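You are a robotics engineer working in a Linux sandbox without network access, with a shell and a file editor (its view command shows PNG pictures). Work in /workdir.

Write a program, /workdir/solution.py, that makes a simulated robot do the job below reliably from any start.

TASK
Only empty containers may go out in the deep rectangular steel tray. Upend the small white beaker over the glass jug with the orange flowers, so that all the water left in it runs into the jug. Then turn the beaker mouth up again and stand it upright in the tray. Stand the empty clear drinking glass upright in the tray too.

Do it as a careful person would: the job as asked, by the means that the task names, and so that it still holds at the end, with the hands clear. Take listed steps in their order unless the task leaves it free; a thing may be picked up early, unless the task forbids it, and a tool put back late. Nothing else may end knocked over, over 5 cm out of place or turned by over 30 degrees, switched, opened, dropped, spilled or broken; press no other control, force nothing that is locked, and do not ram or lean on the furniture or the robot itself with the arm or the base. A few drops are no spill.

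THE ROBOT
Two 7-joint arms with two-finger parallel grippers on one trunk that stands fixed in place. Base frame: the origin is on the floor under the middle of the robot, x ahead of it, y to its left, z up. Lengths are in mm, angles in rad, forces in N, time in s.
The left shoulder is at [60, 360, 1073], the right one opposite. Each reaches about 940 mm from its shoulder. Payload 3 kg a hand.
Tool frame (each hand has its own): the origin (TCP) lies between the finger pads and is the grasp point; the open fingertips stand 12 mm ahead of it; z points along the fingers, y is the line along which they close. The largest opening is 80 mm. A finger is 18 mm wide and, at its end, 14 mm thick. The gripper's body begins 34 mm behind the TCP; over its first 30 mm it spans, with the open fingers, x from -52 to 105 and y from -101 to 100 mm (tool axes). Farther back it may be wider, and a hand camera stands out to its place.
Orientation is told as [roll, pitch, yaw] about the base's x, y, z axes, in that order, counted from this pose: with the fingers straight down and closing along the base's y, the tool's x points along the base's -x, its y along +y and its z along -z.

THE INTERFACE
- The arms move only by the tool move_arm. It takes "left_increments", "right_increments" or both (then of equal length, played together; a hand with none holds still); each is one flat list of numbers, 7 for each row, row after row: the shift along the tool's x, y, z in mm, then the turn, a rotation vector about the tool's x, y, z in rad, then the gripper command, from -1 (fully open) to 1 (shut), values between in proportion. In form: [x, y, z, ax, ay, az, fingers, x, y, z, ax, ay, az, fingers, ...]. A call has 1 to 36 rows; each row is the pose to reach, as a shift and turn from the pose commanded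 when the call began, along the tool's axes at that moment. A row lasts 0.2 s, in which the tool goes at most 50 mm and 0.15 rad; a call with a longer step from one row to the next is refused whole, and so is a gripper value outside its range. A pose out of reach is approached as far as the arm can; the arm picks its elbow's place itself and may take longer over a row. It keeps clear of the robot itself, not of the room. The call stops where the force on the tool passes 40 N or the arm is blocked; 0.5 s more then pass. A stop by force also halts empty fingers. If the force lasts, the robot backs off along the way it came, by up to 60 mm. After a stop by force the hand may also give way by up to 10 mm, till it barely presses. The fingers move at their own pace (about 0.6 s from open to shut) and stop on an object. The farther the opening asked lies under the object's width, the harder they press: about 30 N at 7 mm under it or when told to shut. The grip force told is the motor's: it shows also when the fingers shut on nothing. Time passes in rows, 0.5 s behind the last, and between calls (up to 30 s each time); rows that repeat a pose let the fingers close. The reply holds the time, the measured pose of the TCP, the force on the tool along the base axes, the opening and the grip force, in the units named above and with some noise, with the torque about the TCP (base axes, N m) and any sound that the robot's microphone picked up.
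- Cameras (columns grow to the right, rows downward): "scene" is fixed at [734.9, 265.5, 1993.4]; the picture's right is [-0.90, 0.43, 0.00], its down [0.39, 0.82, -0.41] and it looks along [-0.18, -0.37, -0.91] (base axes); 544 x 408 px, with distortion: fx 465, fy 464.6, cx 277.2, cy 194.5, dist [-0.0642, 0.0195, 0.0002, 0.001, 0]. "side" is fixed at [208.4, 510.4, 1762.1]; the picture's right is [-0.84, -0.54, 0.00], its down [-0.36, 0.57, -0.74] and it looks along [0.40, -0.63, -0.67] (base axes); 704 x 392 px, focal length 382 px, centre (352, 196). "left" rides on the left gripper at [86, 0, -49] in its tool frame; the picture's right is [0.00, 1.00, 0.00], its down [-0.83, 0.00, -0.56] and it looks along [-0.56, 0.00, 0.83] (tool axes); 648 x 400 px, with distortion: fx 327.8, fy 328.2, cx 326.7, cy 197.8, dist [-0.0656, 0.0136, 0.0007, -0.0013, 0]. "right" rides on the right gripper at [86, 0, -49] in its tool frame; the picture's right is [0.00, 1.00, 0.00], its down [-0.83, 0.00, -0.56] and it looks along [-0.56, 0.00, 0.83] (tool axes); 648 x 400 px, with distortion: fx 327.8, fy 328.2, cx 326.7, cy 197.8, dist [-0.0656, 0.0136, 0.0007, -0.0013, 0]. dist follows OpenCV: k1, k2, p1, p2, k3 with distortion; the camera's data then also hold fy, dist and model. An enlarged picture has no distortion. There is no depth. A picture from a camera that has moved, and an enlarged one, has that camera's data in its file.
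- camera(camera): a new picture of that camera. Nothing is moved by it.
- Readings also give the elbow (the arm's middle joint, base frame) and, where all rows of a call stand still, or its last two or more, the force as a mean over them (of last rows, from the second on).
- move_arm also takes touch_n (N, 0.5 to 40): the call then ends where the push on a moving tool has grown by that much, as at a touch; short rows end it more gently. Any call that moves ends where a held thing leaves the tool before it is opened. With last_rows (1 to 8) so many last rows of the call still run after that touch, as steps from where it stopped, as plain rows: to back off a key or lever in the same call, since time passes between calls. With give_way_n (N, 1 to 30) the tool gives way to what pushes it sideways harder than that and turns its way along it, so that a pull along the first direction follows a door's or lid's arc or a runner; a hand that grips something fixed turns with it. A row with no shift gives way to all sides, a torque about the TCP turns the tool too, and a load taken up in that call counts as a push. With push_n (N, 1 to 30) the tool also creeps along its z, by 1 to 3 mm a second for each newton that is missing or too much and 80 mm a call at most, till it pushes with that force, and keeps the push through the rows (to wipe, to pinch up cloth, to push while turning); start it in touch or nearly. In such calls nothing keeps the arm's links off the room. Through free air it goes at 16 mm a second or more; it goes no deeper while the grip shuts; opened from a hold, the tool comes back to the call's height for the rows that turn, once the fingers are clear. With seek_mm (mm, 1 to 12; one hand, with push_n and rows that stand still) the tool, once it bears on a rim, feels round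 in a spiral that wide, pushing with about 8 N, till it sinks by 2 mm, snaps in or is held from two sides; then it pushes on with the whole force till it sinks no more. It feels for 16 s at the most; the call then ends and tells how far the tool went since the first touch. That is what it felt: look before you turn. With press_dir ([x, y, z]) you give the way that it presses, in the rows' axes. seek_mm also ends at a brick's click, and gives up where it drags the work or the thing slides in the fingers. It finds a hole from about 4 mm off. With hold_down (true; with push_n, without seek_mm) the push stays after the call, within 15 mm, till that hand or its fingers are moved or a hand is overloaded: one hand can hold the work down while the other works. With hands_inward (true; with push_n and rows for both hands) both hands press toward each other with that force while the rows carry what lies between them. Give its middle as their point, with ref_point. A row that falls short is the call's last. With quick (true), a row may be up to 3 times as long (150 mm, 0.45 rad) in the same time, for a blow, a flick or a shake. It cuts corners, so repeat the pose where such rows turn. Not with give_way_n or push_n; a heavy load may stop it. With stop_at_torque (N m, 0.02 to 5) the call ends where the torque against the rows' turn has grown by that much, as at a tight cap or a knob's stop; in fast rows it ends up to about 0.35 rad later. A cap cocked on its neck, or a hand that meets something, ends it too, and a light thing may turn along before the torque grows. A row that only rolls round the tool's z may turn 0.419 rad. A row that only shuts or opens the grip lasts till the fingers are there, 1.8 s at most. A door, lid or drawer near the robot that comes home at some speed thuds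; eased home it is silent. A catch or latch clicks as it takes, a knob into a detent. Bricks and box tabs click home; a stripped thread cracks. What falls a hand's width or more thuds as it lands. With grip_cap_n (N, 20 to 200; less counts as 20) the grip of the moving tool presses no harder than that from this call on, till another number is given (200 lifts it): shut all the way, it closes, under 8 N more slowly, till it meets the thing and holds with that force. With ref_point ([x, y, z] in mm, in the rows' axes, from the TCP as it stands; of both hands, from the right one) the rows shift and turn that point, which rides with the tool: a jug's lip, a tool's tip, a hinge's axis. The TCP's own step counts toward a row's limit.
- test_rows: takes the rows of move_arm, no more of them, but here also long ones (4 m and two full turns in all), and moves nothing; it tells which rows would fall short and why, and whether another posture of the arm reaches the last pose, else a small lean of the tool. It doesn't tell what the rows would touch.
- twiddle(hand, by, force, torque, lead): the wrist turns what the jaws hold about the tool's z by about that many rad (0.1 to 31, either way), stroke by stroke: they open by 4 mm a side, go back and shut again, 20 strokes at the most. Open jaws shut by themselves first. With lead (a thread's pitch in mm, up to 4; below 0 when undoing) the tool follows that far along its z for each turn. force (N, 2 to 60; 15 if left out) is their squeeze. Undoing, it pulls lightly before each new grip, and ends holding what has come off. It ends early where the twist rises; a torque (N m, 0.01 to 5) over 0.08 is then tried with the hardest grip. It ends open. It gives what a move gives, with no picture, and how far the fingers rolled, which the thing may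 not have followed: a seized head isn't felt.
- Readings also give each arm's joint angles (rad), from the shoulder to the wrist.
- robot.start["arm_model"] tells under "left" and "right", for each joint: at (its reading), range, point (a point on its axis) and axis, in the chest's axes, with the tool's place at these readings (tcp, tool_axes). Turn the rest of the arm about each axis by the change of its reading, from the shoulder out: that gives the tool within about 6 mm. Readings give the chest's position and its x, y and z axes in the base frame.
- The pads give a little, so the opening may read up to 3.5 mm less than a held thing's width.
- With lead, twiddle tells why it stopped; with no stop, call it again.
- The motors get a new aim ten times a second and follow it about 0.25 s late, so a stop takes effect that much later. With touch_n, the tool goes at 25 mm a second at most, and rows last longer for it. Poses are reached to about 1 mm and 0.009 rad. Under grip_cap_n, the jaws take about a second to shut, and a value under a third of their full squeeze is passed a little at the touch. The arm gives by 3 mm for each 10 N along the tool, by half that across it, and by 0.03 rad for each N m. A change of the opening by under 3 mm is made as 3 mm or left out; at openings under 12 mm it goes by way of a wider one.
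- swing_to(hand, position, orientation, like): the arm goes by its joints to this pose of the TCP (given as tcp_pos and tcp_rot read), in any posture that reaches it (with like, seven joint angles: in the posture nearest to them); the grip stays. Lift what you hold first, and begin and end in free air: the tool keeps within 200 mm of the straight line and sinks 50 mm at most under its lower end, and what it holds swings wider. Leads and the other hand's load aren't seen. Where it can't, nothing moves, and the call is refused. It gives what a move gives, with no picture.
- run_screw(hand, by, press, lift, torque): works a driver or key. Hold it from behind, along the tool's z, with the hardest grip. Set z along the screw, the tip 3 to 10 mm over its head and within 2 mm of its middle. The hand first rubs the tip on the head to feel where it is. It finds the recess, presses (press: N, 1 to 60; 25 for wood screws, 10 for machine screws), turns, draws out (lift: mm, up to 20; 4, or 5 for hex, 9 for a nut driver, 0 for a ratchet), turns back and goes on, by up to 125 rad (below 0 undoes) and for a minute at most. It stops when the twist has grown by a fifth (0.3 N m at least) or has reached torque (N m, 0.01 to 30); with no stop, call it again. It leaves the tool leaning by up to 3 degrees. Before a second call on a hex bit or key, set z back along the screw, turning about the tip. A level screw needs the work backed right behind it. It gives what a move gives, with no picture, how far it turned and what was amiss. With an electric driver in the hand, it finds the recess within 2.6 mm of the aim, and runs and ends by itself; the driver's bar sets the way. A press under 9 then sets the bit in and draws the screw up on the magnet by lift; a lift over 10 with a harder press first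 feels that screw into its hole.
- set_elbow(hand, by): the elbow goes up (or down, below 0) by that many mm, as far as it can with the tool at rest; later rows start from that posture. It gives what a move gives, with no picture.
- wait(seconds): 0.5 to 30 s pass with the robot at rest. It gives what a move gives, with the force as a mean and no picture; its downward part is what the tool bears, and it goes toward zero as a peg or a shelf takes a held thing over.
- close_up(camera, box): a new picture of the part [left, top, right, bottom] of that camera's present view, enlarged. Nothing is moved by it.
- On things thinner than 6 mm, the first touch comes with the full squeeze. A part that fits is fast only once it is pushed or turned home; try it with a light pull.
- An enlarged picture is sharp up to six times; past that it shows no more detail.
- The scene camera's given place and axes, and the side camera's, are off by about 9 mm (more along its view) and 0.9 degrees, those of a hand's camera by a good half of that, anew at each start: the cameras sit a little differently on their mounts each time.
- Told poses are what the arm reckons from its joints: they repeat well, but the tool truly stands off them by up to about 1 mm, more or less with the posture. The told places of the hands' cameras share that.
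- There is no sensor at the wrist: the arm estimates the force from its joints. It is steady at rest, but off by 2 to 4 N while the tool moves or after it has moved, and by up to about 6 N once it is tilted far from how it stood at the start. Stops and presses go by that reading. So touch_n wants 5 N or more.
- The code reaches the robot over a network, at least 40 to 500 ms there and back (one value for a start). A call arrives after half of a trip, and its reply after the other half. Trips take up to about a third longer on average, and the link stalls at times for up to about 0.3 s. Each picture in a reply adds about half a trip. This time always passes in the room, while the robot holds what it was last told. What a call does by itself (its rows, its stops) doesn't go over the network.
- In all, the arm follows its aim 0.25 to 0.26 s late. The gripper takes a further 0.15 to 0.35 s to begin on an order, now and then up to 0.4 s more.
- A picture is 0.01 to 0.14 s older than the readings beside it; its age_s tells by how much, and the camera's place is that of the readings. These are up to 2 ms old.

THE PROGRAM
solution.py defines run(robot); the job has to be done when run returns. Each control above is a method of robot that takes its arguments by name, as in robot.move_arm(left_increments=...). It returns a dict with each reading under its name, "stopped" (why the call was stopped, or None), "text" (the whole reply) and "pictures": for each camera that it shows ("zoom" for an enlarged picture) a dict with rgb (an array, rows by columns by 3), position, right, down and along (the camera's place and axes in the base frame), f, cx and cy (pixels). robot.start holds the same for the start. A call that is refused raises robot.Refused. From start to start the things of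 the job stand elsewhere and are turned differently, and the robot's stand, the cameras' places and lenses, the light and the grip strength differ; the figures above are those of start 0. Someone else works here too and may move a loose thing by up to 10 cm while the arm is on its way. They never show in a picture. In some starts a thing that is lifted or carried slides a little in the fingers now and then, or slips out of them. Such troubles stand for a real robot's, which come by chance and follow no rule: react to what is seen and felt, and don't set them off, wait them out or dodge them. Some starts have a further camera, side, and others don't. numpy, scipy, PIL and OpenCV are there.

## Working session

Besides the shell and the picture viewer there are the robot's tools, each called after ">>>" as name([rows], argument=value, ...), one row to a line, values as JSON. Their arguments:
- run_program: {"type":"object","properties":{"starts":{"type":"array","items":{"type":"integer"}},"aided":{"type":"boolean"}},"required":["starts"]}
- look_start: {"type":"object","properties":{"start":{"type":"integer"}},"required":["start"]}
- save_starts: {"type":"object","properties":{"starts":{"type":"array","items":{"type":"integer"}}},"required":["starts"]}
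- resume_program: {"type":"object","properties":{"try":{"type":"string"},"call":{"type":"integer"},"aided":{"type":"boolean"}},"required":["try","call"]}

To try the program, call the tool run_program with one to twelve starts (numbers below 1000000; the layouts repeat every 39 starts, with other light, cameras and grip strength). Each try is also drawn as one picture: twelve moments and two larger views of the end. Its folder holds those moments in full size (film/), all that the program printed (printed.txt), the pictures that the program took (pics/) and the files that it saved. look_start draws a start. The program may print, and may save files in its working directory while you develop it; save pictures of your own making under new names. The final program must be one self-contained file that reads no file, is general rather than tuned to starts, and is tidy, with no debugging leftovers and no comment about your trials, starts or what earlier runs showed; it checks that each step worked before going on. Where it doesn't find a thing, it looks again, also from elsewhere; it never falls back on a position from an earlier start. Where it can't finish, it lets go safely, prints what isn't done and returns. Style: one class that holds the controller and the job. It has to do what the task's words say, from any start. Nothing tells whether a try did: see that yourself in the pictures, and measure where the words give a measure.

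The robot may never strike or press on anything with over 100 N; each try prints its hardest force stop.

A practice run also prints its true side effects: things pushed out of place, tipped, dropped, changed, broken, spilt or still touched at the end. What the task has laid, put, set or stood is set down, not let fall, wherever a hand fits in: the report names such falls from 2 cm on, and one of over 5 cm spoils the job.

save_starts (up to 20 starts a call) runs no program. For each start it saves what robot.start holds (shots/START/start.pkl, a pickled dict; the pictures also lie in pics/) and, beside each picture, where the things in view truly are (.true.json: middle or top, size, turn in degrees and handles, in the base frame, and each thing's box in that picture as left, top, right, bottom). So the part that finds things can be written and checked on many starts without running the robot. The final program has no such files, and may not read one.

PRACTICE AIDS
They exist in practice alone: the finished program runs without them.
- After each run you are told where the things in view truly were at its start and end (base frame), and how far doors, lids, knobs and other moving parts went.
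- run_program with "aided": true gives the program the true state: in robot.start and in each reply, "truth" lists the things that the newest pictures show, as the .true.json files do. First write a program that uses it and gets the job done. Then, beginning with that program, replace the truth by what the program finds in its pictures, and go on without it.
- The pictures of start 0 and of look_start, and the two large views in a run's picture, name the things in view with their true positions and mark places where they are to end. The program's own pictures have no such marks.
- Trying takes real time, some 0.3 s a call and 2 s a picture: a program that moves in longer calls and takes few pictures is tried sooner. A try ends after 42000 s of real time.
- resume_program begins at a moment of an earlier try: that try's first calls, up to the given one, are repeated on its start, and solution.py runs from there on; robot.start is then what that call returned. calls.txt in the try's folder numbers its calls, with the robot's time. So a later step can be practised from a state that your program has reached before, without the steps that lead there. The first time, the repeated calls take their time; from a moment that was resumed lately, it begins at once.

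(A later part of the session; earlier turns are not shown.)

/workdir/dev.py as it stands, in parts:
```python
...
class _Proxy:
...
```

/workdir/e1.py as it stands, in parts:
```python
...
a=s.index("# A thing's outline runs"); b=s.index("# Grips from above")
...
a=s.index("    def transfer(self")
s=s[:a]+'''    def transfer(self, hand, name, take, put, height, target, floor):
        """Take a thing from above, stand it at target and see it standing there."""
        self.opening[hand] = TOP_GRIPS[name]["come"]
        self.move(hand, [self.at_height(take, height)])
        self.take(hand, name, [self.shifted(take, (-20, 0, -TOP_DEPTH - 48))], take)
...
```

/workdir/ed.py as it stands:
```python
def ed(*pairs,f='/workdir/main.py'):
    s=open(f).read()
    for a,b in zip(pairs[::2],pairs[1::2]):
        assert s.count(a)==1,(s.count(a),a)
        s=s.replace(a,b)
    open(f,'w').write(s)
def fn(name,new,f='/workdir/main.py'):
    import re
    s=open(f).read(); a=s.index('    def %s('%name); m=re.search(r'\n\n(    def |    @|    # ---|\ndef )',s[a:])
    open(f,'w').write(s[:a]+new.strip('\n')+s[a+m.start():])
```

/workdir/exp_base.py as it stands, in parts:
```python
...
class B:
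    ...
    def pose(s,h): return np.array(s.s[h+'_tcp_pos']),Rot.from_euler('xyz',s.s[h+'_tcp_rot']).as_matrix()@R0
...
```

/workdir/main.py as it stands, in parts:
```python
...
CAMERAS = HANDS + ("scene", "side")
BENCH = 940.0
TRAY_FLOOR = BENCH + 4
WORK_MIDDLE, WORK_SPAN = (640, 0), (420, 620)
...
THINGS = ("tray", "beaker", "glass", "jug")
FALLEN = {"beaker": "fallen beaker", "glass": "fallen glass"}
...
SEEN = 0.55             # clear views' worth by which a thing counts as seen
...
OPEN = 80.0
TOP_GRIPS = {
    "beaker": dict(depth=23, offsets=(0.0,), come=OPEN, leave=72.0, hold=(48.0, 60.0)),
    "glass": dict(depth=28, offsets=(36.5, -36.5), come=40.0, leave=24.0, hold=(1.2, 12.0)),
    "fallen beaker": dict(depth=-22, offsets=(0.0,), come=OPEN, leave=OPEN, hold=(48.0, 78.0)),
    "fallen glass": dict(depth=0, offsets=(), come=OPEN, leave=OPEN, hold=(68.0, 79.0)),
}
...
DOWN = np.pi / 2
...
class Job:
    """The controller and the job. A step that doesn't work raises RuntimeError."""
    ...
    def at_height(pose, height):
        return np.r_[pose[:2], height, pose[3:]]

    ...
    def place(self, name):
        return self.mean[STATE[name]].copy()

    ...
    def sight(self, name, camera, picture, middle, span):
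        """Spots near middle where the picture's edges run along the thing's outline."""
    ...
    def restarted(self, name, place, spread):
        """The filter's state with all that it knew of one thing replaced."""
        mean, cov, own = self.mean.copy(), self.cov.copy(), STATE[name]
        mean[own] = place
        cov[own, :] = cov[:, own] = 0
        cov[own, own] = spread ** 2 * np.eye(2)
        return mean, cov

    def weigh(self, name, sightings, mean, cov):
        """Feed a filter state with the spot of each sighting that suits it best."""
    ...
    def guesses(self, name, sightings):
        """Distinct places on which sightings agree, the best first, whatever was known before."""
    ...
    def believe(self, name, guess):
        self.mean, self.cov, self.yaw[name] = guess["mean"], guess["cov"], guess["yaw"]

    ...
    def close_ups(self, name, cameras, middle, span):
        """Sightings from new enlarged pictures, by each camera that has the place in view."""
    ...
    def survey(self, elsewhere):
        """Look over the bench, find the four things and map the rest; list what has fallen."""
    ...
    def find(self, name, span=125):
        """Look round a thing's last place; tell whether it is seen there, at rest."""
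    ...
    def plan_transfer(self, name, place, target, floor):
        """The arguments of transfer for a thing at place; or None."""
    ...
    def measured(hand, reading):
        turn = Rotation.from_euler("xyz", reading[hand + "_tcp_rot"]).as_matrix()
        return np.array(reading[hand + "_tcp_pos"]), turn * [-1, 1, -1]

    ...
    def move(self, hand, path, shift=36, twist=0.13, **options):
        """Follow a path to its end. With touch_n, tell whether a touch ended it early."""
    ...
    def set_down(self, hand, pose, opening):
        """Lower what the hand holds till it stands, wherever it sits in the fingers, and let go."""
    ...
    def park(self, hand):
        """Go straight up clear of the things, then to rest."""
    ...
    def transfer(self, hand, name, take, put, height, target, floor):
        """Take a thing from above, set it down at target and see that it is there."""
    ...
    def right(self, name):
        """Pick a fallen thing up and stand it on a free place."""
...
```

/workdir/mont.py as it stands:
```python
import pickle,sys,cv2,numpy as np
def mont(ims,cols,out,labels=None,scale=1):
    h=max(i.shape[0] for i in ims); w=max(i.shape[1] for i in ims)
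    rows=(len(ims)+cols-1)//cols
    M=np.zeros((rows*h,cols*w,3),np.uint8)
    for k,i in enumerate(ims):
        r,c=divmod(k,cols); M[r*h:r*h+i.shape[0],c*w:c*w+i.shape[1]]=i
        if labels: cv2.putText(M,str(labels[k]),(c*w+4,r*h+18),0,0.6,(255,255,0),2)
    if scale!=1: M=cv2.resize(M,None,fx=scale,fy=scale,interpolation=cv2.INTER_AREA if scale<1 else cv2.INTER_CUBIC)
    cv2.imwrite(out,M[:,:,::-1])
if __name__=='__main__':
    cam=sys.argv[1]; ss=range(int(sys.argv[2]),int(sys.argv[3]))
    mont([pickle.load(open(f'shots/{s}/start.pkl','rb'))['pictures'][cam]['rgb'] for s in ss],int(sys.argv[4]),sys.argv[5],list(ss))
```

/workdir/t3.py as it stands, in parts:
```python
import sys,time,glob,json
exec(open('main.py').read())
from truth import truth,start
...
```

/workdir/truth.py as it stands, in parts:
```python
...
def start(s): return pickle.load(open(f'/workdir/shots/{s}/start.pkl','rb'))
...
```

>>> resume_program(try="034_start95", call=201, aided=true)

```text
start 95: the program crashed; ended at 365 s after 7 calls; force stops 0; side effects: detergent cup tipped; picture: runs/036_start95/film.png
truly, at the start (base frame, mm): beaker of detergent middle [587.0, -142.0, 978.0], turned 170.0 degrees; glass jug middle [898.0, 37.0, 1023.0], turned -175.0 degrees; wash tray top [518.0, 45.0, 944.0], turned 79.0 degrees; tumbler middle [527.0, 375.0, 986.0], turned 155.0 degrees
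truly, at the end (base frame, mm): beaker of detergent middle [498.0, -147.0, 966.0], turned -167.0 degrees; glass jug middle [898.0, 37.0, 1023.0], turned -175.0 degrees; wash tray top [518.0, 45.0, 944.0], turned 79.0 degrees; tumbler middle [527.0, 375.0, 986.0], turned 155.0 degrees; steel wash tray middle [518.0, 45.0, 977.0], turned 79.0 degrees; empty clutch basket middle [790.0, -215.0, 966.0], turned -90.0 degrees; cork-lined clutch plate middle [780.0, -340.0, 942.0], turned -60.0 degrees; cork-lined clutch plate middle [790.0, -455.0, 942.0], turned -78.0 degrees; new toothed clutch plate middle [915.0, -360.0, 941.0], turned -90.0 degrees
truly, parts that move: degreaser spray trigger turns from 0 (shut) to 20 (open) degrees: -0 at the start, -0 to -0 on the way, -0 at the end
[([521.0, -112.0, 966.0], 86)] [524.0, -112.4, 992.8] 80.0 0.0 [0.3, -2.3, -0.6] None
[([523.0, -113.0, 966.0], 86)] [524.6, -112.3, 992.5] 73.3 38.2 [-0.2, -1.6, -0.1] None
[([521.0, -113.0, 1089.0], 86)] [523.3, -111.9, 1115.2] 73.3 37.9 [1.0, -0.8, -1.3] None
Traceback (most recent call last):
  File "solution.py", line 1001, in run
    j.move(h,[j.pose[h]+[35,-60,0,0,0,0]],shift=20); show()
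    ~~~~~~^^^^^^^^^^^^^^^^^^^^^^^^^^^^^^^^^^^^^^^^^
  File "solution.py", line 765, in move
    raise RuntimeError(f"the {hand} arm stopped: {stopped or 'short of its aim'}")
RuntimeError: the right arm stopped: stopped in row 4 (right hand): the held thing left the tool; the commanded pose is now the measured one
```

```bash
cd /workdir && python - <<'EOF'
import glob,cv2
from mont import mont
d=sorted(glob.glob('runs/*'))[-1]
F=sorted(glob.glob(d+'/pics/*right.png'))[-6:][:3]
mont([cv2.resize(cv2.imread(f)[:,:,::-1],(486,300),interpolation=cv2.INTER_AREA) for f in F],3,'v/a.png',['open','shut','lifted'])
EOF
```

```text
(no output)
```

View /workdir/v/a.png

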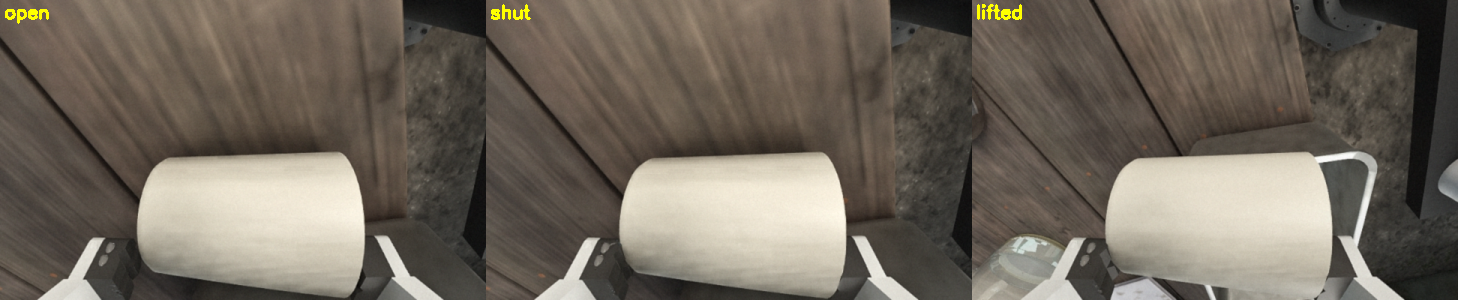

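```bash
cd /workdir && python - <<'EOF'
from ed import ed
ed('depth=-22','depth=-26.5')
EOF
grep -v -e close_up -e camera runs/031_start93/calls.txt | awk '$1>40 && $1<70{printf "%s:%s:%s ", $1,$2,substr($4,1,2)}'
cat > stage.py <<'EOF'

def run(robot):
    r=_Proxy(robot); r.start=dict(robot.start); r.start['pictures']={}
    for c in CAMERAS:
        try: r.start['pictures'][c]=r.camera(camera=c)['pictures'][c]
        except robot.Refused: pass
    j=Job(r); j.poured=True; h='right'; N='fallen beaker'
    p,A=j.measured(h,robot.start); y,t,ro=Rotation.from_matrix(A).as_euler('ZYZ'); j.pose[h]=np.r_[p,y,t-DOWN,abs(ro)]; j.opening[h]=0
    j.park(h); lay=np.r_[LAY,BENCH+31,0.6,DOWN+0.18,0]
    j.move(h,[j.at_height(lay,1150)]); j.set_down(h,lay,OPEN); j.park(h)
    j.mean,j.cov=j.restarted('beaker',LAY,5); j.yaw['beaker']=0
    j.survey(0); j.find(N,60)
    for target,floor in [(np.add(LAY,d),BENCH) for d in HOPS]+[(j.place('tray')+INTRAY,TRAY_FLOOR)]:
        j.transfer(*j.plan_transfer(N,j.place(N),target,floor)); print('HOP OK',r.T['beaker']['centre'],r.T['beaker']['tilt'])
    print('STAGED'); j.run(); print(' '*3000)
EOF
(cat main.py dev.py stage.py; echo "LAY,HOPS,INTRAY=(560,-260),((40,-110),(20,40),(-10,-80)),(0,0)") > solution.py
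```

```text
43:86.0:te 44:86.7:te 45:86.9:te 46:89.8:sw 47:91.8:mo 49:93.3:mo 51:94.2:mo 52:96.7:mo 53:98.8:mo 54:103.4:mo 56:106.8:mo 57:114.0:mo 58:119.4:mo 59:127.5:mo 60:131.3:mo 61:134.3:mo 62:140.1:mo 63:142.4:mo 64:144.7:mo 66:146.8:mo 67:149.7:sw 
```

>>> resume_program(try="031_start93", call=60, aided=true)

```text
start 93: the program crashed; ended at 236 s after 69 calls; force stops 0; side effects: detergent cup tipped; picture: runs/037_start93/film.png
truly, at the start (base frame, mm): beaker of detergent middle [550.0, -248.0, 978.0], turned 90.0 degrees; glass jug middle [870.0, 12.0, 1023.0], turned -90.0 degrees; wash tray top [577.0, 69.0, 944.0], turned 25.0 degrees; tumbler middle [477.0, 291.0, 986.0], turned 176.0 degrees
truly, at the end (base frame, mm): beaker of detergent middle [563.0, -259.0, 966.0], turned -59.0 degrees; glass jug middle [870.0, 12.0, 1023.0], turned -90.0 degrees; wash tray top [577.0, 69.0, 944.0], turned 25.0 degrees; tumbler middle [477.0, 291.0, 986.0], turned 176.0 degrees
truly, parts that move: degreaser spray trigger turns from 0 (shut) to 20 (open) degrees: -0 at the start, -0 to -0 on the way, -0 at the end
.03  2.15  0.07] el-101,1357 F [-0.9, -0.8, 0.0] w 79.9   
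  mv 175 l [ 330.    330.   1430.     -0.      1.57   -0.  ] e0.9 q [ 0.02 -0.61  0.04  1.67  0.04  2.08  0.07] el-53,1380 F [-1.4, -0.1, -0.8] w 79.9   
  mv 180 l [ 500.    250.   1420.     -0.3     1.1     1.57] e1.5 q [ 0.5  -0.49 -0.17  1.81 -0.1   1.34 -1.54] el-1,1390 F [-1.5, -0.6, -0.3] w 79.9   
  mv 184 l [ 690.    150.   1420.     -0.3     0.75    3.14] e0.9 q [ 0.71 -0.03 -0.38  1.53 -0.04  0.81 -3.09] el132,1391 F [-1.8, 0.4, 0.3] w 79.9   
  swing  mv 189 l [ 300.    330.   1430.     -0.2     1.57   -0.  ] e0.5 q [ 0.12 -0.68  0.    1.72  0.    2.11 -0.08] el-73,1371 F [-0.9, -0.1, -0.6] w 79.9   
   gs tray 12 [(10.91, 577, 69), (4.14, 547, 58), (1.9, 1024, -472)]
   CHK tray 14.83 cams 4.00 [577.22  69.16]
BEL tray sup 10.91 [577.31  69.33] err [0.31 0.33] yaw 26
   gs beaker 12 [(1.5, 703, -343), (1.27, 770, -316), (1.18, 783, -419)]
   CHK beaker 2.26 cams 1.48 [ 704.78 -344.08]
   CHK beaker 2.30 cams 1.54 [ 770.12 -316.86]
   CHK beaker 3.77 cams 2.19 [ 783.53 -419.03]
   CHK beaker 1.64 cams 1.00 [ 721.62 -436.88]
BEL beaker sup 1.18 [ 783.71 -419.19] err [ 220.71 -160.19] yaw 0
   gs glass 12 [(6.5, 476, 291), (1.53, 901, -154), (1.01, 805, -351)]
   CHK glass 10.44 cams 4.00 [476.64 291.67]
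BEL glass sup 6.50 [476.68 291.83] err [-0.32  0.83] yaw 0
   gs jug 12 [(3.47, 869, -10), (1.0, 961, -93), (1.0, 1009, -64)]
   CHK jug 4.87 cams 3.00 [870.41  -9.92]
BEL jug sup 3.47 [869.42 -10.04] err [-0.58  1.96] yaw 0
SURVEY []
   gs fallen beaker ri,le,sc,si, []
Traceback (most recent call last):
  File "solution.py", line 1054, in run
    j.transfer(*j.plan_transfer(N,j.place(N),target,floor)); print('HOP OK',r.T['beaker']['centre'],r.T['beaker']['tilt'])
                ~~~~~~~~~~~~~~~^^^^^^^^^^^^^^^^^^^^^^^^^^^
  File "solution.py", line 1018, in g
    try: r=f(s,*a,**k)
           ~^^^^^^^^^^
  File "solution.py", line 604, in plan_transfer
    take = self.top_grip(hand, name, place, self.floor[name], offset, come, height)
  File "solution.py", line 579, in top_grip
    place = place - shape["height"] * shape["taper"] / 2 * self.heading(self.yaw[name])
                                                                        ~~~~~~~~^^^^^^
KeyError: 'fallen beaker'
```

```bash
cd /workdir && cat > sh1.sh <<'EOF'
d=$(ls -d runs/* | tail -1); echo $d; grep -E 'fallen|HOP|STAGED|Trouble|Done|Not done|RIGHTING|RAISED|SURVEY|Error|CHK beaker| w (7[0-9]|[0-6][0-9])\.' $d/printed.txt | sed -E 's/ q \[[^]]*\]//; s/ el-?[0-9]+,[0-9]+//; s/ +/ /g' | cut -c1-125 | head -${1:-90}
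EOF
bash sh1.sh
```

```text
runs/037_start93
 swing mv 137 r [ 300. -330. 1430. 0.2 1.57 0. ] e0.4 F [0.5, 0.6, 0.0] w 53.7 
 mv 140 r [ 560. -260. 1150. 0.6 1.75 0. ] e2.2 F [0.5, 0.8, -0.3] w 53.7 
 mv 143 r [ 560. -260. 1016. 0.6 1.75 0. ] e1.3 F [0.5, 0.8, 0.6] w 53.7 
 mv 147 r [ 560.7 -260.3 984.1 0.6 1.75 0. ] e0.0 F [0.1, 0.8, 1.8] w 53.7 True ose now lies on the row's line, as far along 
 mv 149 r [ 561.1 -259.8 984. 0.6 1.75 0. ] e0.0 F [-0.2, 0.7, 0.2] w 53.7 True ose now lies on the row's line, as far along 
 mv 150 r [ 561.1 -259.8 984. 0.6 1.75 0. ] e1.0 F [0.8, 0.4, 0.5] w 79.7 [('left_mean force', [-1.43, 0.03, -0.12]), ('right
 mv 154 r [ 300. -330. 1430. 0.2 1.57 0. ] e0.7 F [0.2, 1.3, 0.0] w 79.7 
 swing mv 155 r [ 300. -330. 1430. 0.2 1.57 0. ] e0.5 F [0.1, 1.3, 0.2] w 79.7 
 swing mv 156 l [ 300. 330. 1430. -0.2 1.57 -0. ] e0.3 F [-1.1, -0.1, -0.6] w 79.9 
 mv 157 r [ 260. -400. 1430. 0. 1.57 0. ] e1.1 F [0.6, 0.9, -0.9] w 79.7 
 mv 158 r [ 260. -330. 1430. 0. 1.57 0. ] e0.2 F [0.9, 0.0, -0.1] w 79.7 
 mv 159 r [ 330. -330. 1430. 0. 1.57 0. ] e0.5 F [0.5, 0.1, 0.5] w 79.7 
 mv 163 r [ 500. -250. 1420. 0.3 1.1 -1.57] e1.5 F [0.1, -2.1, 0.9] w 79.7 
 mv 167 r [ 690. -150. 1420. 0.3 0.75 -3.14] e0.8 F [-0.8, -2.0, 1.6] w 79.7 
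 swing mv 172 r [ 300. -330. 1430. 0.2 1.57 0. ] e0.6 F [0.8, 0.9, 0.1] w 79.7 
 mv 173 l [ 260. 400. 1430. -0. 1.57 -0. ] e0.6 F [-0.1, 0.0, -0.9] w 79.9 
 mv 174 l [ 260. 330. 1430. -0. 1.57 -0. ] e0.5 F [-0.9, -0.8, 0.0] w 79.9 
 mv 175 l [ 330. 330. 1430. -0. 1.57 -0. ] e0.9 F [-1.4, -0.1, -0.8] w 79.9 
 mv 180 l [ 500. 250. 1420. -0.3 1.1 1.57] e1.5 F [-1.5, -0.6, -0.3] w 79.9 
 mv 184 l [ 690. 150. 1420. -0.3 0.75 3.14] e0.9 F [-1.8, 0.4, 0.3] w 79.9 
 swing mv 189 l [ 300. 330. 1430. -0.2 1.57 -0. ] e0.5 F [-0.9, -0.1, -0.6] w 79.9 
 CHK beaker 2.26 cams 1.48 [ 704.78 -344.08]
 CHK beaker 2.30 cams 1.54 [ 770.12 -316.86]
 CHK beaker 3.77 cams 2.19 [ 783.53 -419.03]
 CHK beaker 1.64 cams 1.00 [ 721.62 -436.88]
SURVEY []
 gs fallen beaker ri,le,sc,si, []
 j.transfer(*j.plan_transfer(N,j.place(N),target,floor)); print('HOP OK',r.T['beaker']['centre'],r.T['beaker']['tilt'])
KeyError: 'fallen beaker'
```

```bash
cd /workdir && cat > f4.py <<'EOF'
import glob,re,numpy as np
T={};F={}
for f in sorted(glob.glob('runs/*/printed.txt')):
    pend=[]
    def flush(name=None,pos=None,bad=False):
        for n,s,c,p in pend:
            good=name==n and np.hypot(*(p-pos))<12 and not bad
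            (T if good else F).setdefault(n,[]).append((s,c,f[5:8]+'/'+f.split('start')[1].split('/')[0]))
        pend.clear()
    for l in open(f):
        if m:=re.match(r'\s+CHK ([a-z ]+) ([\d.]+) cams ([\d.]+) \[(.*)\]',l): pend.append((m[1],float(m[2]),float(m[3]),np.array(m[4].split(),float)))
        elif m:=re.match(r'BEL ([a-z ]+) sup [\d.]+ \[(.*?)\] err \[(.*?)\]',l):
            e=np.array(m[3].split(),float); flush(m[1],np.array(m[2].split(),float),np.hypot(*e)>15)
        elif l.startswith(('   gs','Trouble')): flush()
for n in T:
    print(n,len(T[n]),'true low',sorted(T[n])[:5],'median',np.median([t[0] for t in T[n]])); print('    false high',sorted(F.get(n,[]))[::-1][:5])
EOF
python f4.py
```

```text
tray 51 true low [(10.74, 3.0, '017/105'), (11.03, 3.0, '017/105'), (11.13, 2.96, '019/63'), (11.2, 3.0, '017/42'), (11.73, 3.0, '017/40')] median 12.67
    false high [(8.9, 3.0, '023/23')]
glass 44 true low [(4.94, 2.38, '019/77'), (5.36, 2.35, '019/56'), (5.4, 2.53, '019/106'), (5.45, 2.39, '017/105'), (5.63, 2.56, '017/106')] median 7.895
    false high [(1.6, 1.46, '021/77'), (1.59, 1.48, '022/77'), (1.39, 1.0, '022/77'), (1.35, 1.0, '020/77'), (1.29, 1.0, '021/77')]
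jug 47 true low [(4.84, 3.0, '024/23'), (4.87, 3.0, '037/93'), (4.89, 3.0, '021/77'), (4.89, 3.0, '022/77'), (4.93, 3.0, '023/23')] median 6.22
    false high [(4.38, 2.59, '016/71'), (3.41, 2.03, '016/67'), (2.79, 1.04, '019/106'), (2.71, 1.0, '019/94'), (2.62, 1.0, '017/94')]
beaker 46 true low [(5.54, 2.8, '017/105'), (6.28, 2.86, '017/105'), (6.37, 2.78, '019/60'), (6.37, 2.81, '019/44'), (6.49, 2.76, '019/57')] median 11.135
    false high [(3.77, 2.19, '037/93'), (2.69, 1.79, '034/95'), (2.62, 1.72, '033/95'), (2.54, 1.64, '034/95'), (2.5, 1.6, '033/95')]
fallen glass 3 true low [(5.75, 3.0, '020/77'), (5.89, 3.0, '021/77'), (6.06, 3.0, '022/77')] median 5.89
    false high [(2.81, 2.66, '020/77'), (2.77, 2.47, '020/77'), (2.77, 2.42, '020/77'), (2.76, 2.47, '020/77'), (2.72, 2.3, '020/77')]
fallen beaker 3 true low [(3.91, 1.16, '033/95'), (3.98, 1.12, '034/95'), (9.53, 3.0, '024/23')] median 3.98
    false high []
```

```bash
cd /workdir && grep -h 'CHK fallen glass' runs/020_*/printed.txt | head -3; grep -h 'fallen glass' runs/021_*/printed.txt | head -3 | cut -c1-150; python - <<'EOF'
from ed import ed, fn
fn('locate','''
    def locate(self, name, views):
        """Find a thing standing anywhere, or fallen near its last place; give its shape's name."""
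        scan = [self.sight(name, *view, WORK_MIDDLE, WORK_SPAN) for view in views]
        shape, found = name, self.identify(name, views, scan)
        if name in FALLEN and name in self.yaw and not (found and found["support"] > 9 * SEEN):
            tiles = self.place(name) + list(product((-160, 0, 160), repeat=2))
            scan = [sighting for tile in tiles
                    for sighting in self.close_ups(FALLEN[name], self.cameras, tile, 85)]
            if lying := self.identify(FALLEN[name], views, scan):
                shape, found = FALLEN[name], lying
        if not found:
            raise RuntimeError(f"the {name} is not seen on the bench")
        self.believe(shape, found["of"])
        return shape
''')
fn('identify','''
    def identify(self, name, views, sightings):
        """Look closely at whatever the sightings suggest; give the guess that holds, or None.

        Two cameras have to agree on a standing thing; a fallen one lies so low
        that it may be hidden from all but one.
        """
        support, cameras = (6 * SEEN, 3 * SEEN) if name in THINGS else (4 * SEEN, SEEN)
        rivals, checked = self.guesses(name, sightings), []
        for rival in rivals[:4]:
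            if rival["support"] > 0.55 * rivals[0]["support"]:
                near = [self.sight(name, *view, rival["place"], (30, 30)) for view in views]
                near += self.close_ups(name, self.cameras, rival["place"], 45)
                checked.append(self.weigh(name, near, rival["mean"], rival["cov"]) | {"of": rival})
        best = max(checked, key=lambda guess: guess["support"], default=None)
        return best if best and best["support"] >= support and best["cameras"] >= cameras else None
''')
EOF
awk 'length>100' main.py
cat > sh1.sh <<'EOF'
d=$(ls -d runs/* | tail -1); echo $d; grep -E 'fallen|HOP|STAGED|Trouble|Done|Not done|RIGHTING|RAISED|SURVEY|Error' $d/printed.txt | sed -E 's/ q \[[^]]*\]//; s/ el-?[0-9]+,[0-9]+//; s/array//g; s/ +/ /g' | cut -c1-115 | head -${1:-70}
EOF
(cat main.py dev.py stage.py; echo "LAY,HOPS,INTRAY=(560,-260),((40,-110),(20,40),(-10,-80)),(0,0)"; cat <<'EOF'
_run=run
def run(robot):
    try: _run(robot)
    except Exception: print(_tb.format_exc()[-300:]); print(' '*3000)
EOF
) > solution.py
```

```text
   CHK fallen glass 2.81 cams 2.66 [571.7  293.73]
   CHK fallen glass 0.44 cams 0.63 [550.87 302.38]
   CHK fallen glass 1.88 cams 2.24 [570.79 293.09]
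   gs fallen glass 24 [(2.69, 571, 294), (1.15, 825, 455), (1.12, 677, 178)]
   CHK fallen glass 5.89 cams 3.00 [573.79 296.32]
BEL fallen glass sup 2.69 [571.98 294.14] err [-2.02 -4.86] yaw -102
```

>>> resume_program(try="031_start93", call=60, aided=true)

```text
start 93: the program ran to its end; ended at 686 s after 400 calls; force stops 0; side effects: none; picture: runs/038_start93/film.png
truly, at the start (base frame, mm): beaker of detergent middle [550.0, -248.0, 978.0], turned 90.0 degrees; glass jug middle [870.0, 12.0, 1023.0], turned -90.0 degrees; wash tray top [577.0, 69.0, 944.0], turned 25.0 degrees; tumbler middle [477.0, 291.0, 986.0], turned 176.0 degrees
truly, at the end (base frame, mm): beaker of detergent middle [529.0, 46.0, 982.0], turned 44.0 degrees; glass jug middle [870.0, 12.0, 1023.0], turned -90.0 degrees; wash tray top [577.0, 69.0, 944.0], turned 25.0 degrees; tumbler middle [614.0, 85.0, 990.0], turned 161.0 degrees
truly, parts that move: degreaser spray trigger turns from 0 (shut) to 20 (open) degrees: -0 at the start, -0 to -0 on the way, -0 at the end; parts scale tare button slides from 0 (shut) to 2 (open) mm: -0 at the start, -0 to -0 on the way, -0 at the end; start key of the bath slides from 0 (shut) to 2 (open) mm: -0 at the start, -0 to -0 on the way, -0 at the end; time dial of the bath turns from 0 (shut) to 108 (open) degrees: 0 at the start, 0 to 0 on the way, 0 at the end
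```

```bash
cd /workdir && bash sh1.sh
```

```text
runs/038_start93
 gs fallen beaker 35 [(3.15, 567, -256), (0.19, 559, -37)]
 CHK fallen beaker 11.71 cams 4.00 [ 566.45 -255.5 ]
BEL fallen beaker sup 3.15 [ 567.24 -256.2 ] err [ 0.24 -0.2 ] yaw -146
SURVEY ['beaker']
 gs fallen beaker ri,le,sc,si, [(3.26, 566, -255)]
BEL fallen beaker sup 3.26 [ 566.76 -255.79] err [-0.24 0.21] yaw -145
TRANSFER ('fallen beaker', ([ 566.76, -255.79]), ([ 600, -370]), 940.0) ('right', ([ 568.25, -254.74, 992.5 , -0.96
 gs fallen beaker ri, [(0.86, 568, -252)]
BEL fallen beaker sup 0.81 [ 567.98 -253.98] err [0.98 2.02] yaw -144
 gs fallen beaker ri, [(0.9, 604, -374)]
BEL fallen beaker sup 0.84 [ 604.24 -374.03] err [0.24 2.97] yaw -144
HOP OK [604.0, -377.0, 966.0] 86
TRANSFER ('fallen beaker', ([ 604.24, -374.03]), ([ 580, -220]), 940.0) ('right', ([ 605.71, -372.96, 992.5 , -0.94
 gs fallen beaker ri, [(0.89, 604, -374)]
BEL fallen beaker sup 0.89 [ 604.53 -374.57] err [0.53 2.43] yaw -144
 gs fallen beaker ri, [(0.87, 581, -218)]
BEL fallen beaker sup 0.87 [ 581.06 -218.95] err [1.06 1.05] yaw -144
HOP OK [580.0, -220.0, 966.0] 86
TRANSFER ('fallen beaker', ([ 581.06, -218.95]), ([ 550, -340]), 940.0) ('right', ([ 582.53, -217.88, 992.5 , -0.94
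 gs fallen beaker ri, [(0.89, 580, -218)]
BEL fallen beaker sup 0.89 [ 580.56 -218.59] err [0.56 1.41] yaw -144
 gs fallen beaker ri, [(0.86, 551, -338)]
BEL fallen beaker sup 0.86 [ 551.17 -338.83] err [0.17 2.17] yaw -144
HOP OK [551.0, -341.0, 966.0] 86
TRANSFER ('fallen beaker', ([ 551.17, -338.83]), ([576.29, 69.29]), 944.0) ('right', ([ 552.65, -337.76, 992.5 , -0
 gs fallen beaker ri, [(0.88, 551, -338)]
BEL fallen beaker sup 0.88 [ 551.52 -338.49] err [0.52 2.51] yaw -144
 gs fallen beaker ri, [(0.57, 578, 71)]
BEL fallen beaker sup 0.56 [578.15 71.14] err [-0.85 0.14] yaw 36
HOP OK [579.0, 71.0, 970.0] 86
STAGED
 gs fallen beaker 36 [(2.42, 578, 71), (0.2, 685, 112), (0.06, 515, 41)]
 CHK fallen beaker 8.10 cams 3.72 [578.09 71.29]
BEL fallen beaker sup 2.42 [578.63 71.54] err [-0.37 0.54] yaw 36
SURVEY ['beaker']
 gs fallen beaker ri,le,sc,si, [(2.46, 578, 71)]
BEL fallen beaker sup 2.45 [578.44 71.28] err [-0.56 0.28] yaw 36
RIGHTING [578.44 71.28] None
RIGHTING [ 572.45 -124.3 ] ('left', ([ 583.12, -117.24, 974.9 , -1.85, 1.8 , 0.66]), ([ 569.23, -126.47, 991.99, 0.
TRANSFER ('fallen beaker', ([578.44, 71.28]), ([ 572.45, -124.3 ]), 940.0) ('left', ([576.96, 70.21, 996.5 , -0.94,
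 gs fallen beaker le, [(0.69, 575, 68)]
BEL fallen beaker sup 0.65 [576.96 69.66] err [-2.04 -1.34] yaw 36
 gs fallen beaker le, [(0.85, 569, -126)]
BEL fallen beaker sup 0.84 [ 569.86 -125.86] err [-2.14 -0.86] yaw 36
RIGHTING [ 569.86 -125.86] ('left', ([ 580.53, -118.79, 970.9 , -1.85, 1.8 , 0.66]), ([ 569.21, -137.99, 991.99, 0.
 gs fallen beaker le, [(0.82, 572, -123)]
BEL fallen beaker sup 0.79 [ 571.7 -124.32] err [-0.3 0.68] yaw 36
Done: the beaker is emptied and stands in the tray with the glass.
```

```bash
cd /workdir && python - <<'EOF'
from ed import ed
ed('ATTEMPTS = 6','ATTEMPTS = 8')
EOF
(cat main.py dev.py devres2.py; echo "LOST,LAST='beaker',(530,-60)") > solution.py
sed "s/open('main.py')/open('final_v31.py')/" t3.py > t3old.py
(OMP_NUM_THREADS=1 python t3old.py | sed -E 's/\|[0-9]+s$//' > /tmp/old.out &  OMP_NUM_THREADS=1 python t3.py | sed -E 's/\|[0-9]+s$//' > /tmp/new.out; wait); wc -l /tmp/old.out /tmp/new.out; grep -c FAIL /tmp/new.out; diff /tmp/old.out /tmp/new.out && echo same plans
```

```text
  39 /tmp/old.out
  39 /tmp/new.out
  78 total
0
same plans
```

>>> resume_program(try="031_start95", call=93, aided=true)

```text
start 95: the program ran to its end; ended at 664 s after 337 calls; force stops 0; side effects: none; picture: runs/039_start95/film.png
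truly, at the start (base frame, mm): beaker of detergent middle [587.0, -142.0, 978.0], turned 170.0 degrees; glass jug middle [898.0, 37.0, 1023.0], turned -175.0 degrees; wash tray top [518.0, 45.0, 944.0], turned 79.0 degrees; tumbler middle [527.0, 375.0, 986.0], turned 155.0 degrees
truly, at the end (base frame, mm): beaker of detergent middle [507.0, -5.0, 982.0], turned 105.0 degrees; glass jug middle [898.0, 37.0, 1023.0], turned -175.0 degrees; wash tray top [518.0, 45.0, 944.0], turned 79.0 degrees; tumbler middle [526.0, 86.0, 990.0], turned 101.0 degrees
truly, parts that move: degreaser spray trigger turns from 0 (shut) to 20 (open) degrees: -0 at the start, -0 to -0 on the way, -0 at the end
```

```bash
cd /workdir && bash sh1.sh 40
```

```text
runs/039_start95
 gs fallen beaker 36 [(0.63, 521, -112), (0.19, 615, 89), (0.15, 593, -6)]
 CHK fallen beaker 4.01 cams 1.13 [ 521.03 -112.59]
BEL fallen beaker sup 0.63 [ 521.7 -112.65] err [ 0.7 -0.65] yaw 157
SURVEY ['beaker']
 gs fallen beaker ri,le,sc,si, [(0.83, 520, -112)]
BEL fallen beaker sup 0.80 [ 521.37 -111.11] err [0.37 0.89] yaw 159
RIGHTING [ 521.37 -111.11] None
RIGHTING [ 555.37 -156.11] ('right', ([ 543.04, -152.55, 970.78, -1.37, 1.9 , -1. ]), ([ 553.09, -159.24, 991.99, 0
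TRANSFER ('fallen beaker', ([ 521.37, -111.11]), ([ 555.37, -156.11]), 940.0) ('right', ([ 523.07, -111.76, 992.5 ,
 gs fallen beaker ri, [(0.86, 523, -114)]
BEL fallen beaker sup 0.82 [ 522.34 -112.81] err [ 1.34 -0.81] yaw 159
 gs fallen beaker ri, []
 gs fallen beaker ri,sc, [(0.7, 500, -136)]
 gs fallen beaker ri,sc,si, [(0.7, 500, -136)]
 gs fallen beaker ri,sc,si,le, [(1.11, 500, -138)]
Trouble: the fallen beaker is not seen where it was expected.
 gs fallen beaker 35 [(2.14, 499, -137), (0.13, 616, 82), (0.13, 795, -191)]
 CHK fallen beaker 6.07 cams 2.71 [ 499.33 -137.69]
BEL fallen beaker sup 2.14 [ 499.79 -137.37] err [0.79 0.63] yaw 162
SURVEY ['beaker']
 gs fallen beaker ri,le,sc,si, [(1.82, 499, -137)]
BEL fallen beaker sup 1.82 [ 499.11 -137.31] err [0.11 0.69] yaw 162
RIGHTING [ 499.11 -137.31] ('right', ([ 486.6 , -134.4 , 970.78, -1.31, 1.9 , -1. ]), ([ 551.48, -185.07, 991.99, 0
 gs fallen beaker ri, [(0.79, 498, -139)]
BEL fallen beaker sup 0.78 [ 498.73 -138.43] err [-0.27 -0.43] yaw 162
 mv 557 r [ 512.9 -224.9 1087.8 0.8 0.25 3.14] e0.0 F [2.5, -5.1, -2.0] w 0.0 RAISED ng left the tool; the commande
Trouble: the fallen beaker is not in the fingers.
Done: the beaker is emptied and stands in the tray with the glass.
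```

```bash
cd /workdir && f=runs/039_start95/printed.txt; (grep -A12 "^TRANSFER ('fallen" $f | tail -8; echo ...; grep -B9 "^Trouble: the fallen beaker is not in" $f) | sed -E 's/ q \[[^]]*\]//; s/ el-?[0-9]+,[0-9]+//; s/ +/ /g' | cut -c1-260
```

```text
 mv 352 r [ 524.04 -113.46 1038.5 1.2 1.57 0. ] e1.0 F [0.9, -0.6, 2.8] w 80.0 
 mv 355 r [ 524.04 -113.46 992.5 1.2 1.57 0. ] e0.5 F [2.1, -0.2, 2.5] w 80.0 
 mv 357 r [ 524.04 -113.46 992.5 1.2 1.57 0. ] e0.5 F [2.0, -0.1, 2.4] w 73.7 
 mv 360 r [ 524.04 -113.46 1115. 1.2 1.57 0. ] e0.3 F [0.9, 1.8, 1.0] w 73.7 
 mv 361 r [ 557.07 -156.76 1115. 1.2 1.57 0. ] e0.2 F [0.1, -0.3, 1.4] w 73.7 
 mv 362 r [ 557.07 -156.76 1037.5 1.2 1.57 0. ] e0.7 F [0.7, -0.1, 1.6] w 73.7 
 mv 368 r [ 557.2 -157.5 987.2 1.2 1.57 0. ] e0.0 F [1.6, -0.7, 1.5] w 56.6 True ng left the tool; the commanded pose is now the measured one [('stopped in row 27 (right hand)', 'the held thing left the tool; the commanded pose is now the measured one')]
 mv 370 r [ 557.2 -157.5 987.2 1.2 1.57 0. ] e0.1 F [1.3, -0.7, 0.5] w 80.0 
...
BEL fallen beaker sup 0.78 [ 498.73 -138.43] err [-0.27 -0.43] yaw 162
 mv 537 r [ 490.05 -150.06 1014.26 -1.31 1.9 -1. ] e0.5 F [-0.3, -2.4, 1.9] w 80.0 
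 mv 540 r [ 486.23 -135.52 970.78 -1.31 1.9 -1. ] e0.7 F [1.0, -1.6, 2.5] w 80.0 
 mv 542 r [ 486.23 -135.52 970.78 -1.31 1.9 -1. ] e0.6 F [0.9, -2.0, 2.7] w 54.2 
 mv 545 r [ 486.23 -135.52 1115. -1.31 1.9 -1. ] e1.2 F [1.1, -0.1, 0.2] w 54.2 
 mv 550 r [ 300. -330. 1430. 0.2 1.57 0. ] e2.1 F [2.6, 0.4, -1.2] w 54.2 
 swing mv 551 r [ 300. -330. 1430. 0.2 1.57 0. ] e0.6 F [1.2, 0.5, -0.3] w 54.2 
 swing mv 555 r [ 510.77 -226.58 1260. 0.8 0.25 2.36] e0.4 F [1.9, -4.8, 0.0] w 53.4 
 mv 557 r [ 512.9 -224.9 1087.8 0.8 0.25 3.14] e0.0 F [2.5, -5.1, -2.0] w 0.0 RAISED ng left the tool; the commanded pose is now the measured one [('heard', 'thud'), ('stopped in row 8 (right hand)', 'the held thing left the tool; the commanded pose is now the
Trouble: the fallen beaker is not in the fingers.
```

```bash
cd /workdir && python - <<'EOF'
from ed import ed
ed('def set_down(self, hand, pose, opening):','def set_down(self, hand, pose, opening, beyond=FEEL_DEPTH):',
'self.at_height(pose, pose[2] - 8)]','self.at_height(pose, pose[2] - beyond)]',
'''        self.set_down(hand, put, TOP_GRIPS[name]["leave"])
''','''        # Pressed down, a thing that is held by its ends would ride up off the pads.
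        self.set_down(hand, put, TOP_GRIPS[name]["leave"], FEEL_DEPTH if name in THINGS else 0)
''',
'''LIFTS = ''','''FEEL_DEPTH = 8          # this far below its expected height, the hand feels for the ground
LIFTS = ''')
EOF
awk 'length>100' main.py; python -m pyflakes main.py 2>/dev/null; (cat main.py dev.py devres2.py; echo "LOST,LAST='beaker',(530,-60)") > solution.py
```

```text
(no output)
```

>>> resume_program(try="031_start95", call=93, aided=true)

```text
start 95: the program ran to its end; ended at 516 s after 219 calls; force stops 0; side effects: none; picture: runs/040_start95/film.png
truly, at the start (base frame, mm): beaker of detergent middle [587.0, -142.0, 978.0], turned 170.0 degrees; glass jug middle [898.0, 37.0, 1023.0], turned -175.0 degrees; wash tray top [518.0, 45.0, 944.0], turned 79.0 degrees; tumbler middle [527.0, 375.0, 986.0], turned 155.0 degrees
truly, at the end (base frame, mm): beaker of detergent middle [508.0, -5.0, 982.0], turned 53.0 degrees; glass jug middle [898.0, 37.0, 1023.0], turned -175.0 degrees; wash tray top [518.0, 45.0, 944.0], turned 79.0 degrees; tumbler middle [526.0, 87.0, 990.0], turned 102.0 degrees
truly, parts that move: degreaser spray trigger turns from 0 (shut) to 20 (open) degrees: -0 at the start, -0 to -0 on the way, -0 at the end
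```

```bash
cd /workdir && bash sh1.sh 40 | grep -v ' gs '; cp main.py solution.py; cp main.py final_v41.py; md5sum solution.py
```

```text
runs/040_start95
 CHK fallen beaker 3.96 cams 1.14 [ 520.97 -111.81]
BEL fallen beaker sup 0.65 [ 521.88 -112.72] err [ 0.88 -0.72] yaw 158
SURVEY ['beaker']
BEL fallen beaker sup 0.79 [ 521.46 -110.89] err [0.46 1.11] yaw 159
RIGHTING [ 521.46 -110.89] None
RIGHTING [ 555.16 -155.89] ('right', ([ 542.84, -152.28, 970.78, -1.37, 1.9 , -1. ]), ([ 552.58, -158.78, 991.99, 0
TRANSFER ('fallen beaker', ([ 521.46, -110.89]), ([ 555.16, -155.89]), 940.0) ('right', ([ 523.15, -111.55, 992.5 ,
BEL fallen beaker sup 0.83 [ 523. -111.96] err [2. 0.04] yaw 159
BEL fallen beaker sup 0.83 [ 554.94 -161.28] err [1.94 1.72] yaw 159
RIGHTING [ 554.94 -161.28] ('right', ([ 542.6 , -157.72, 970.78, -1.37, 1.9 , -1. ]), ([ 552.5 , -174.1 , 991.99, 0
BEL fallen beaker sup 0.71 [ 553.76 -162.9 ] err [0.76 0.1 ] yaw 159
Done: the beaker is emptied and stands in the tray with the glass.
b3c5140ead65e22976e92976d60e2516  solution.py
```

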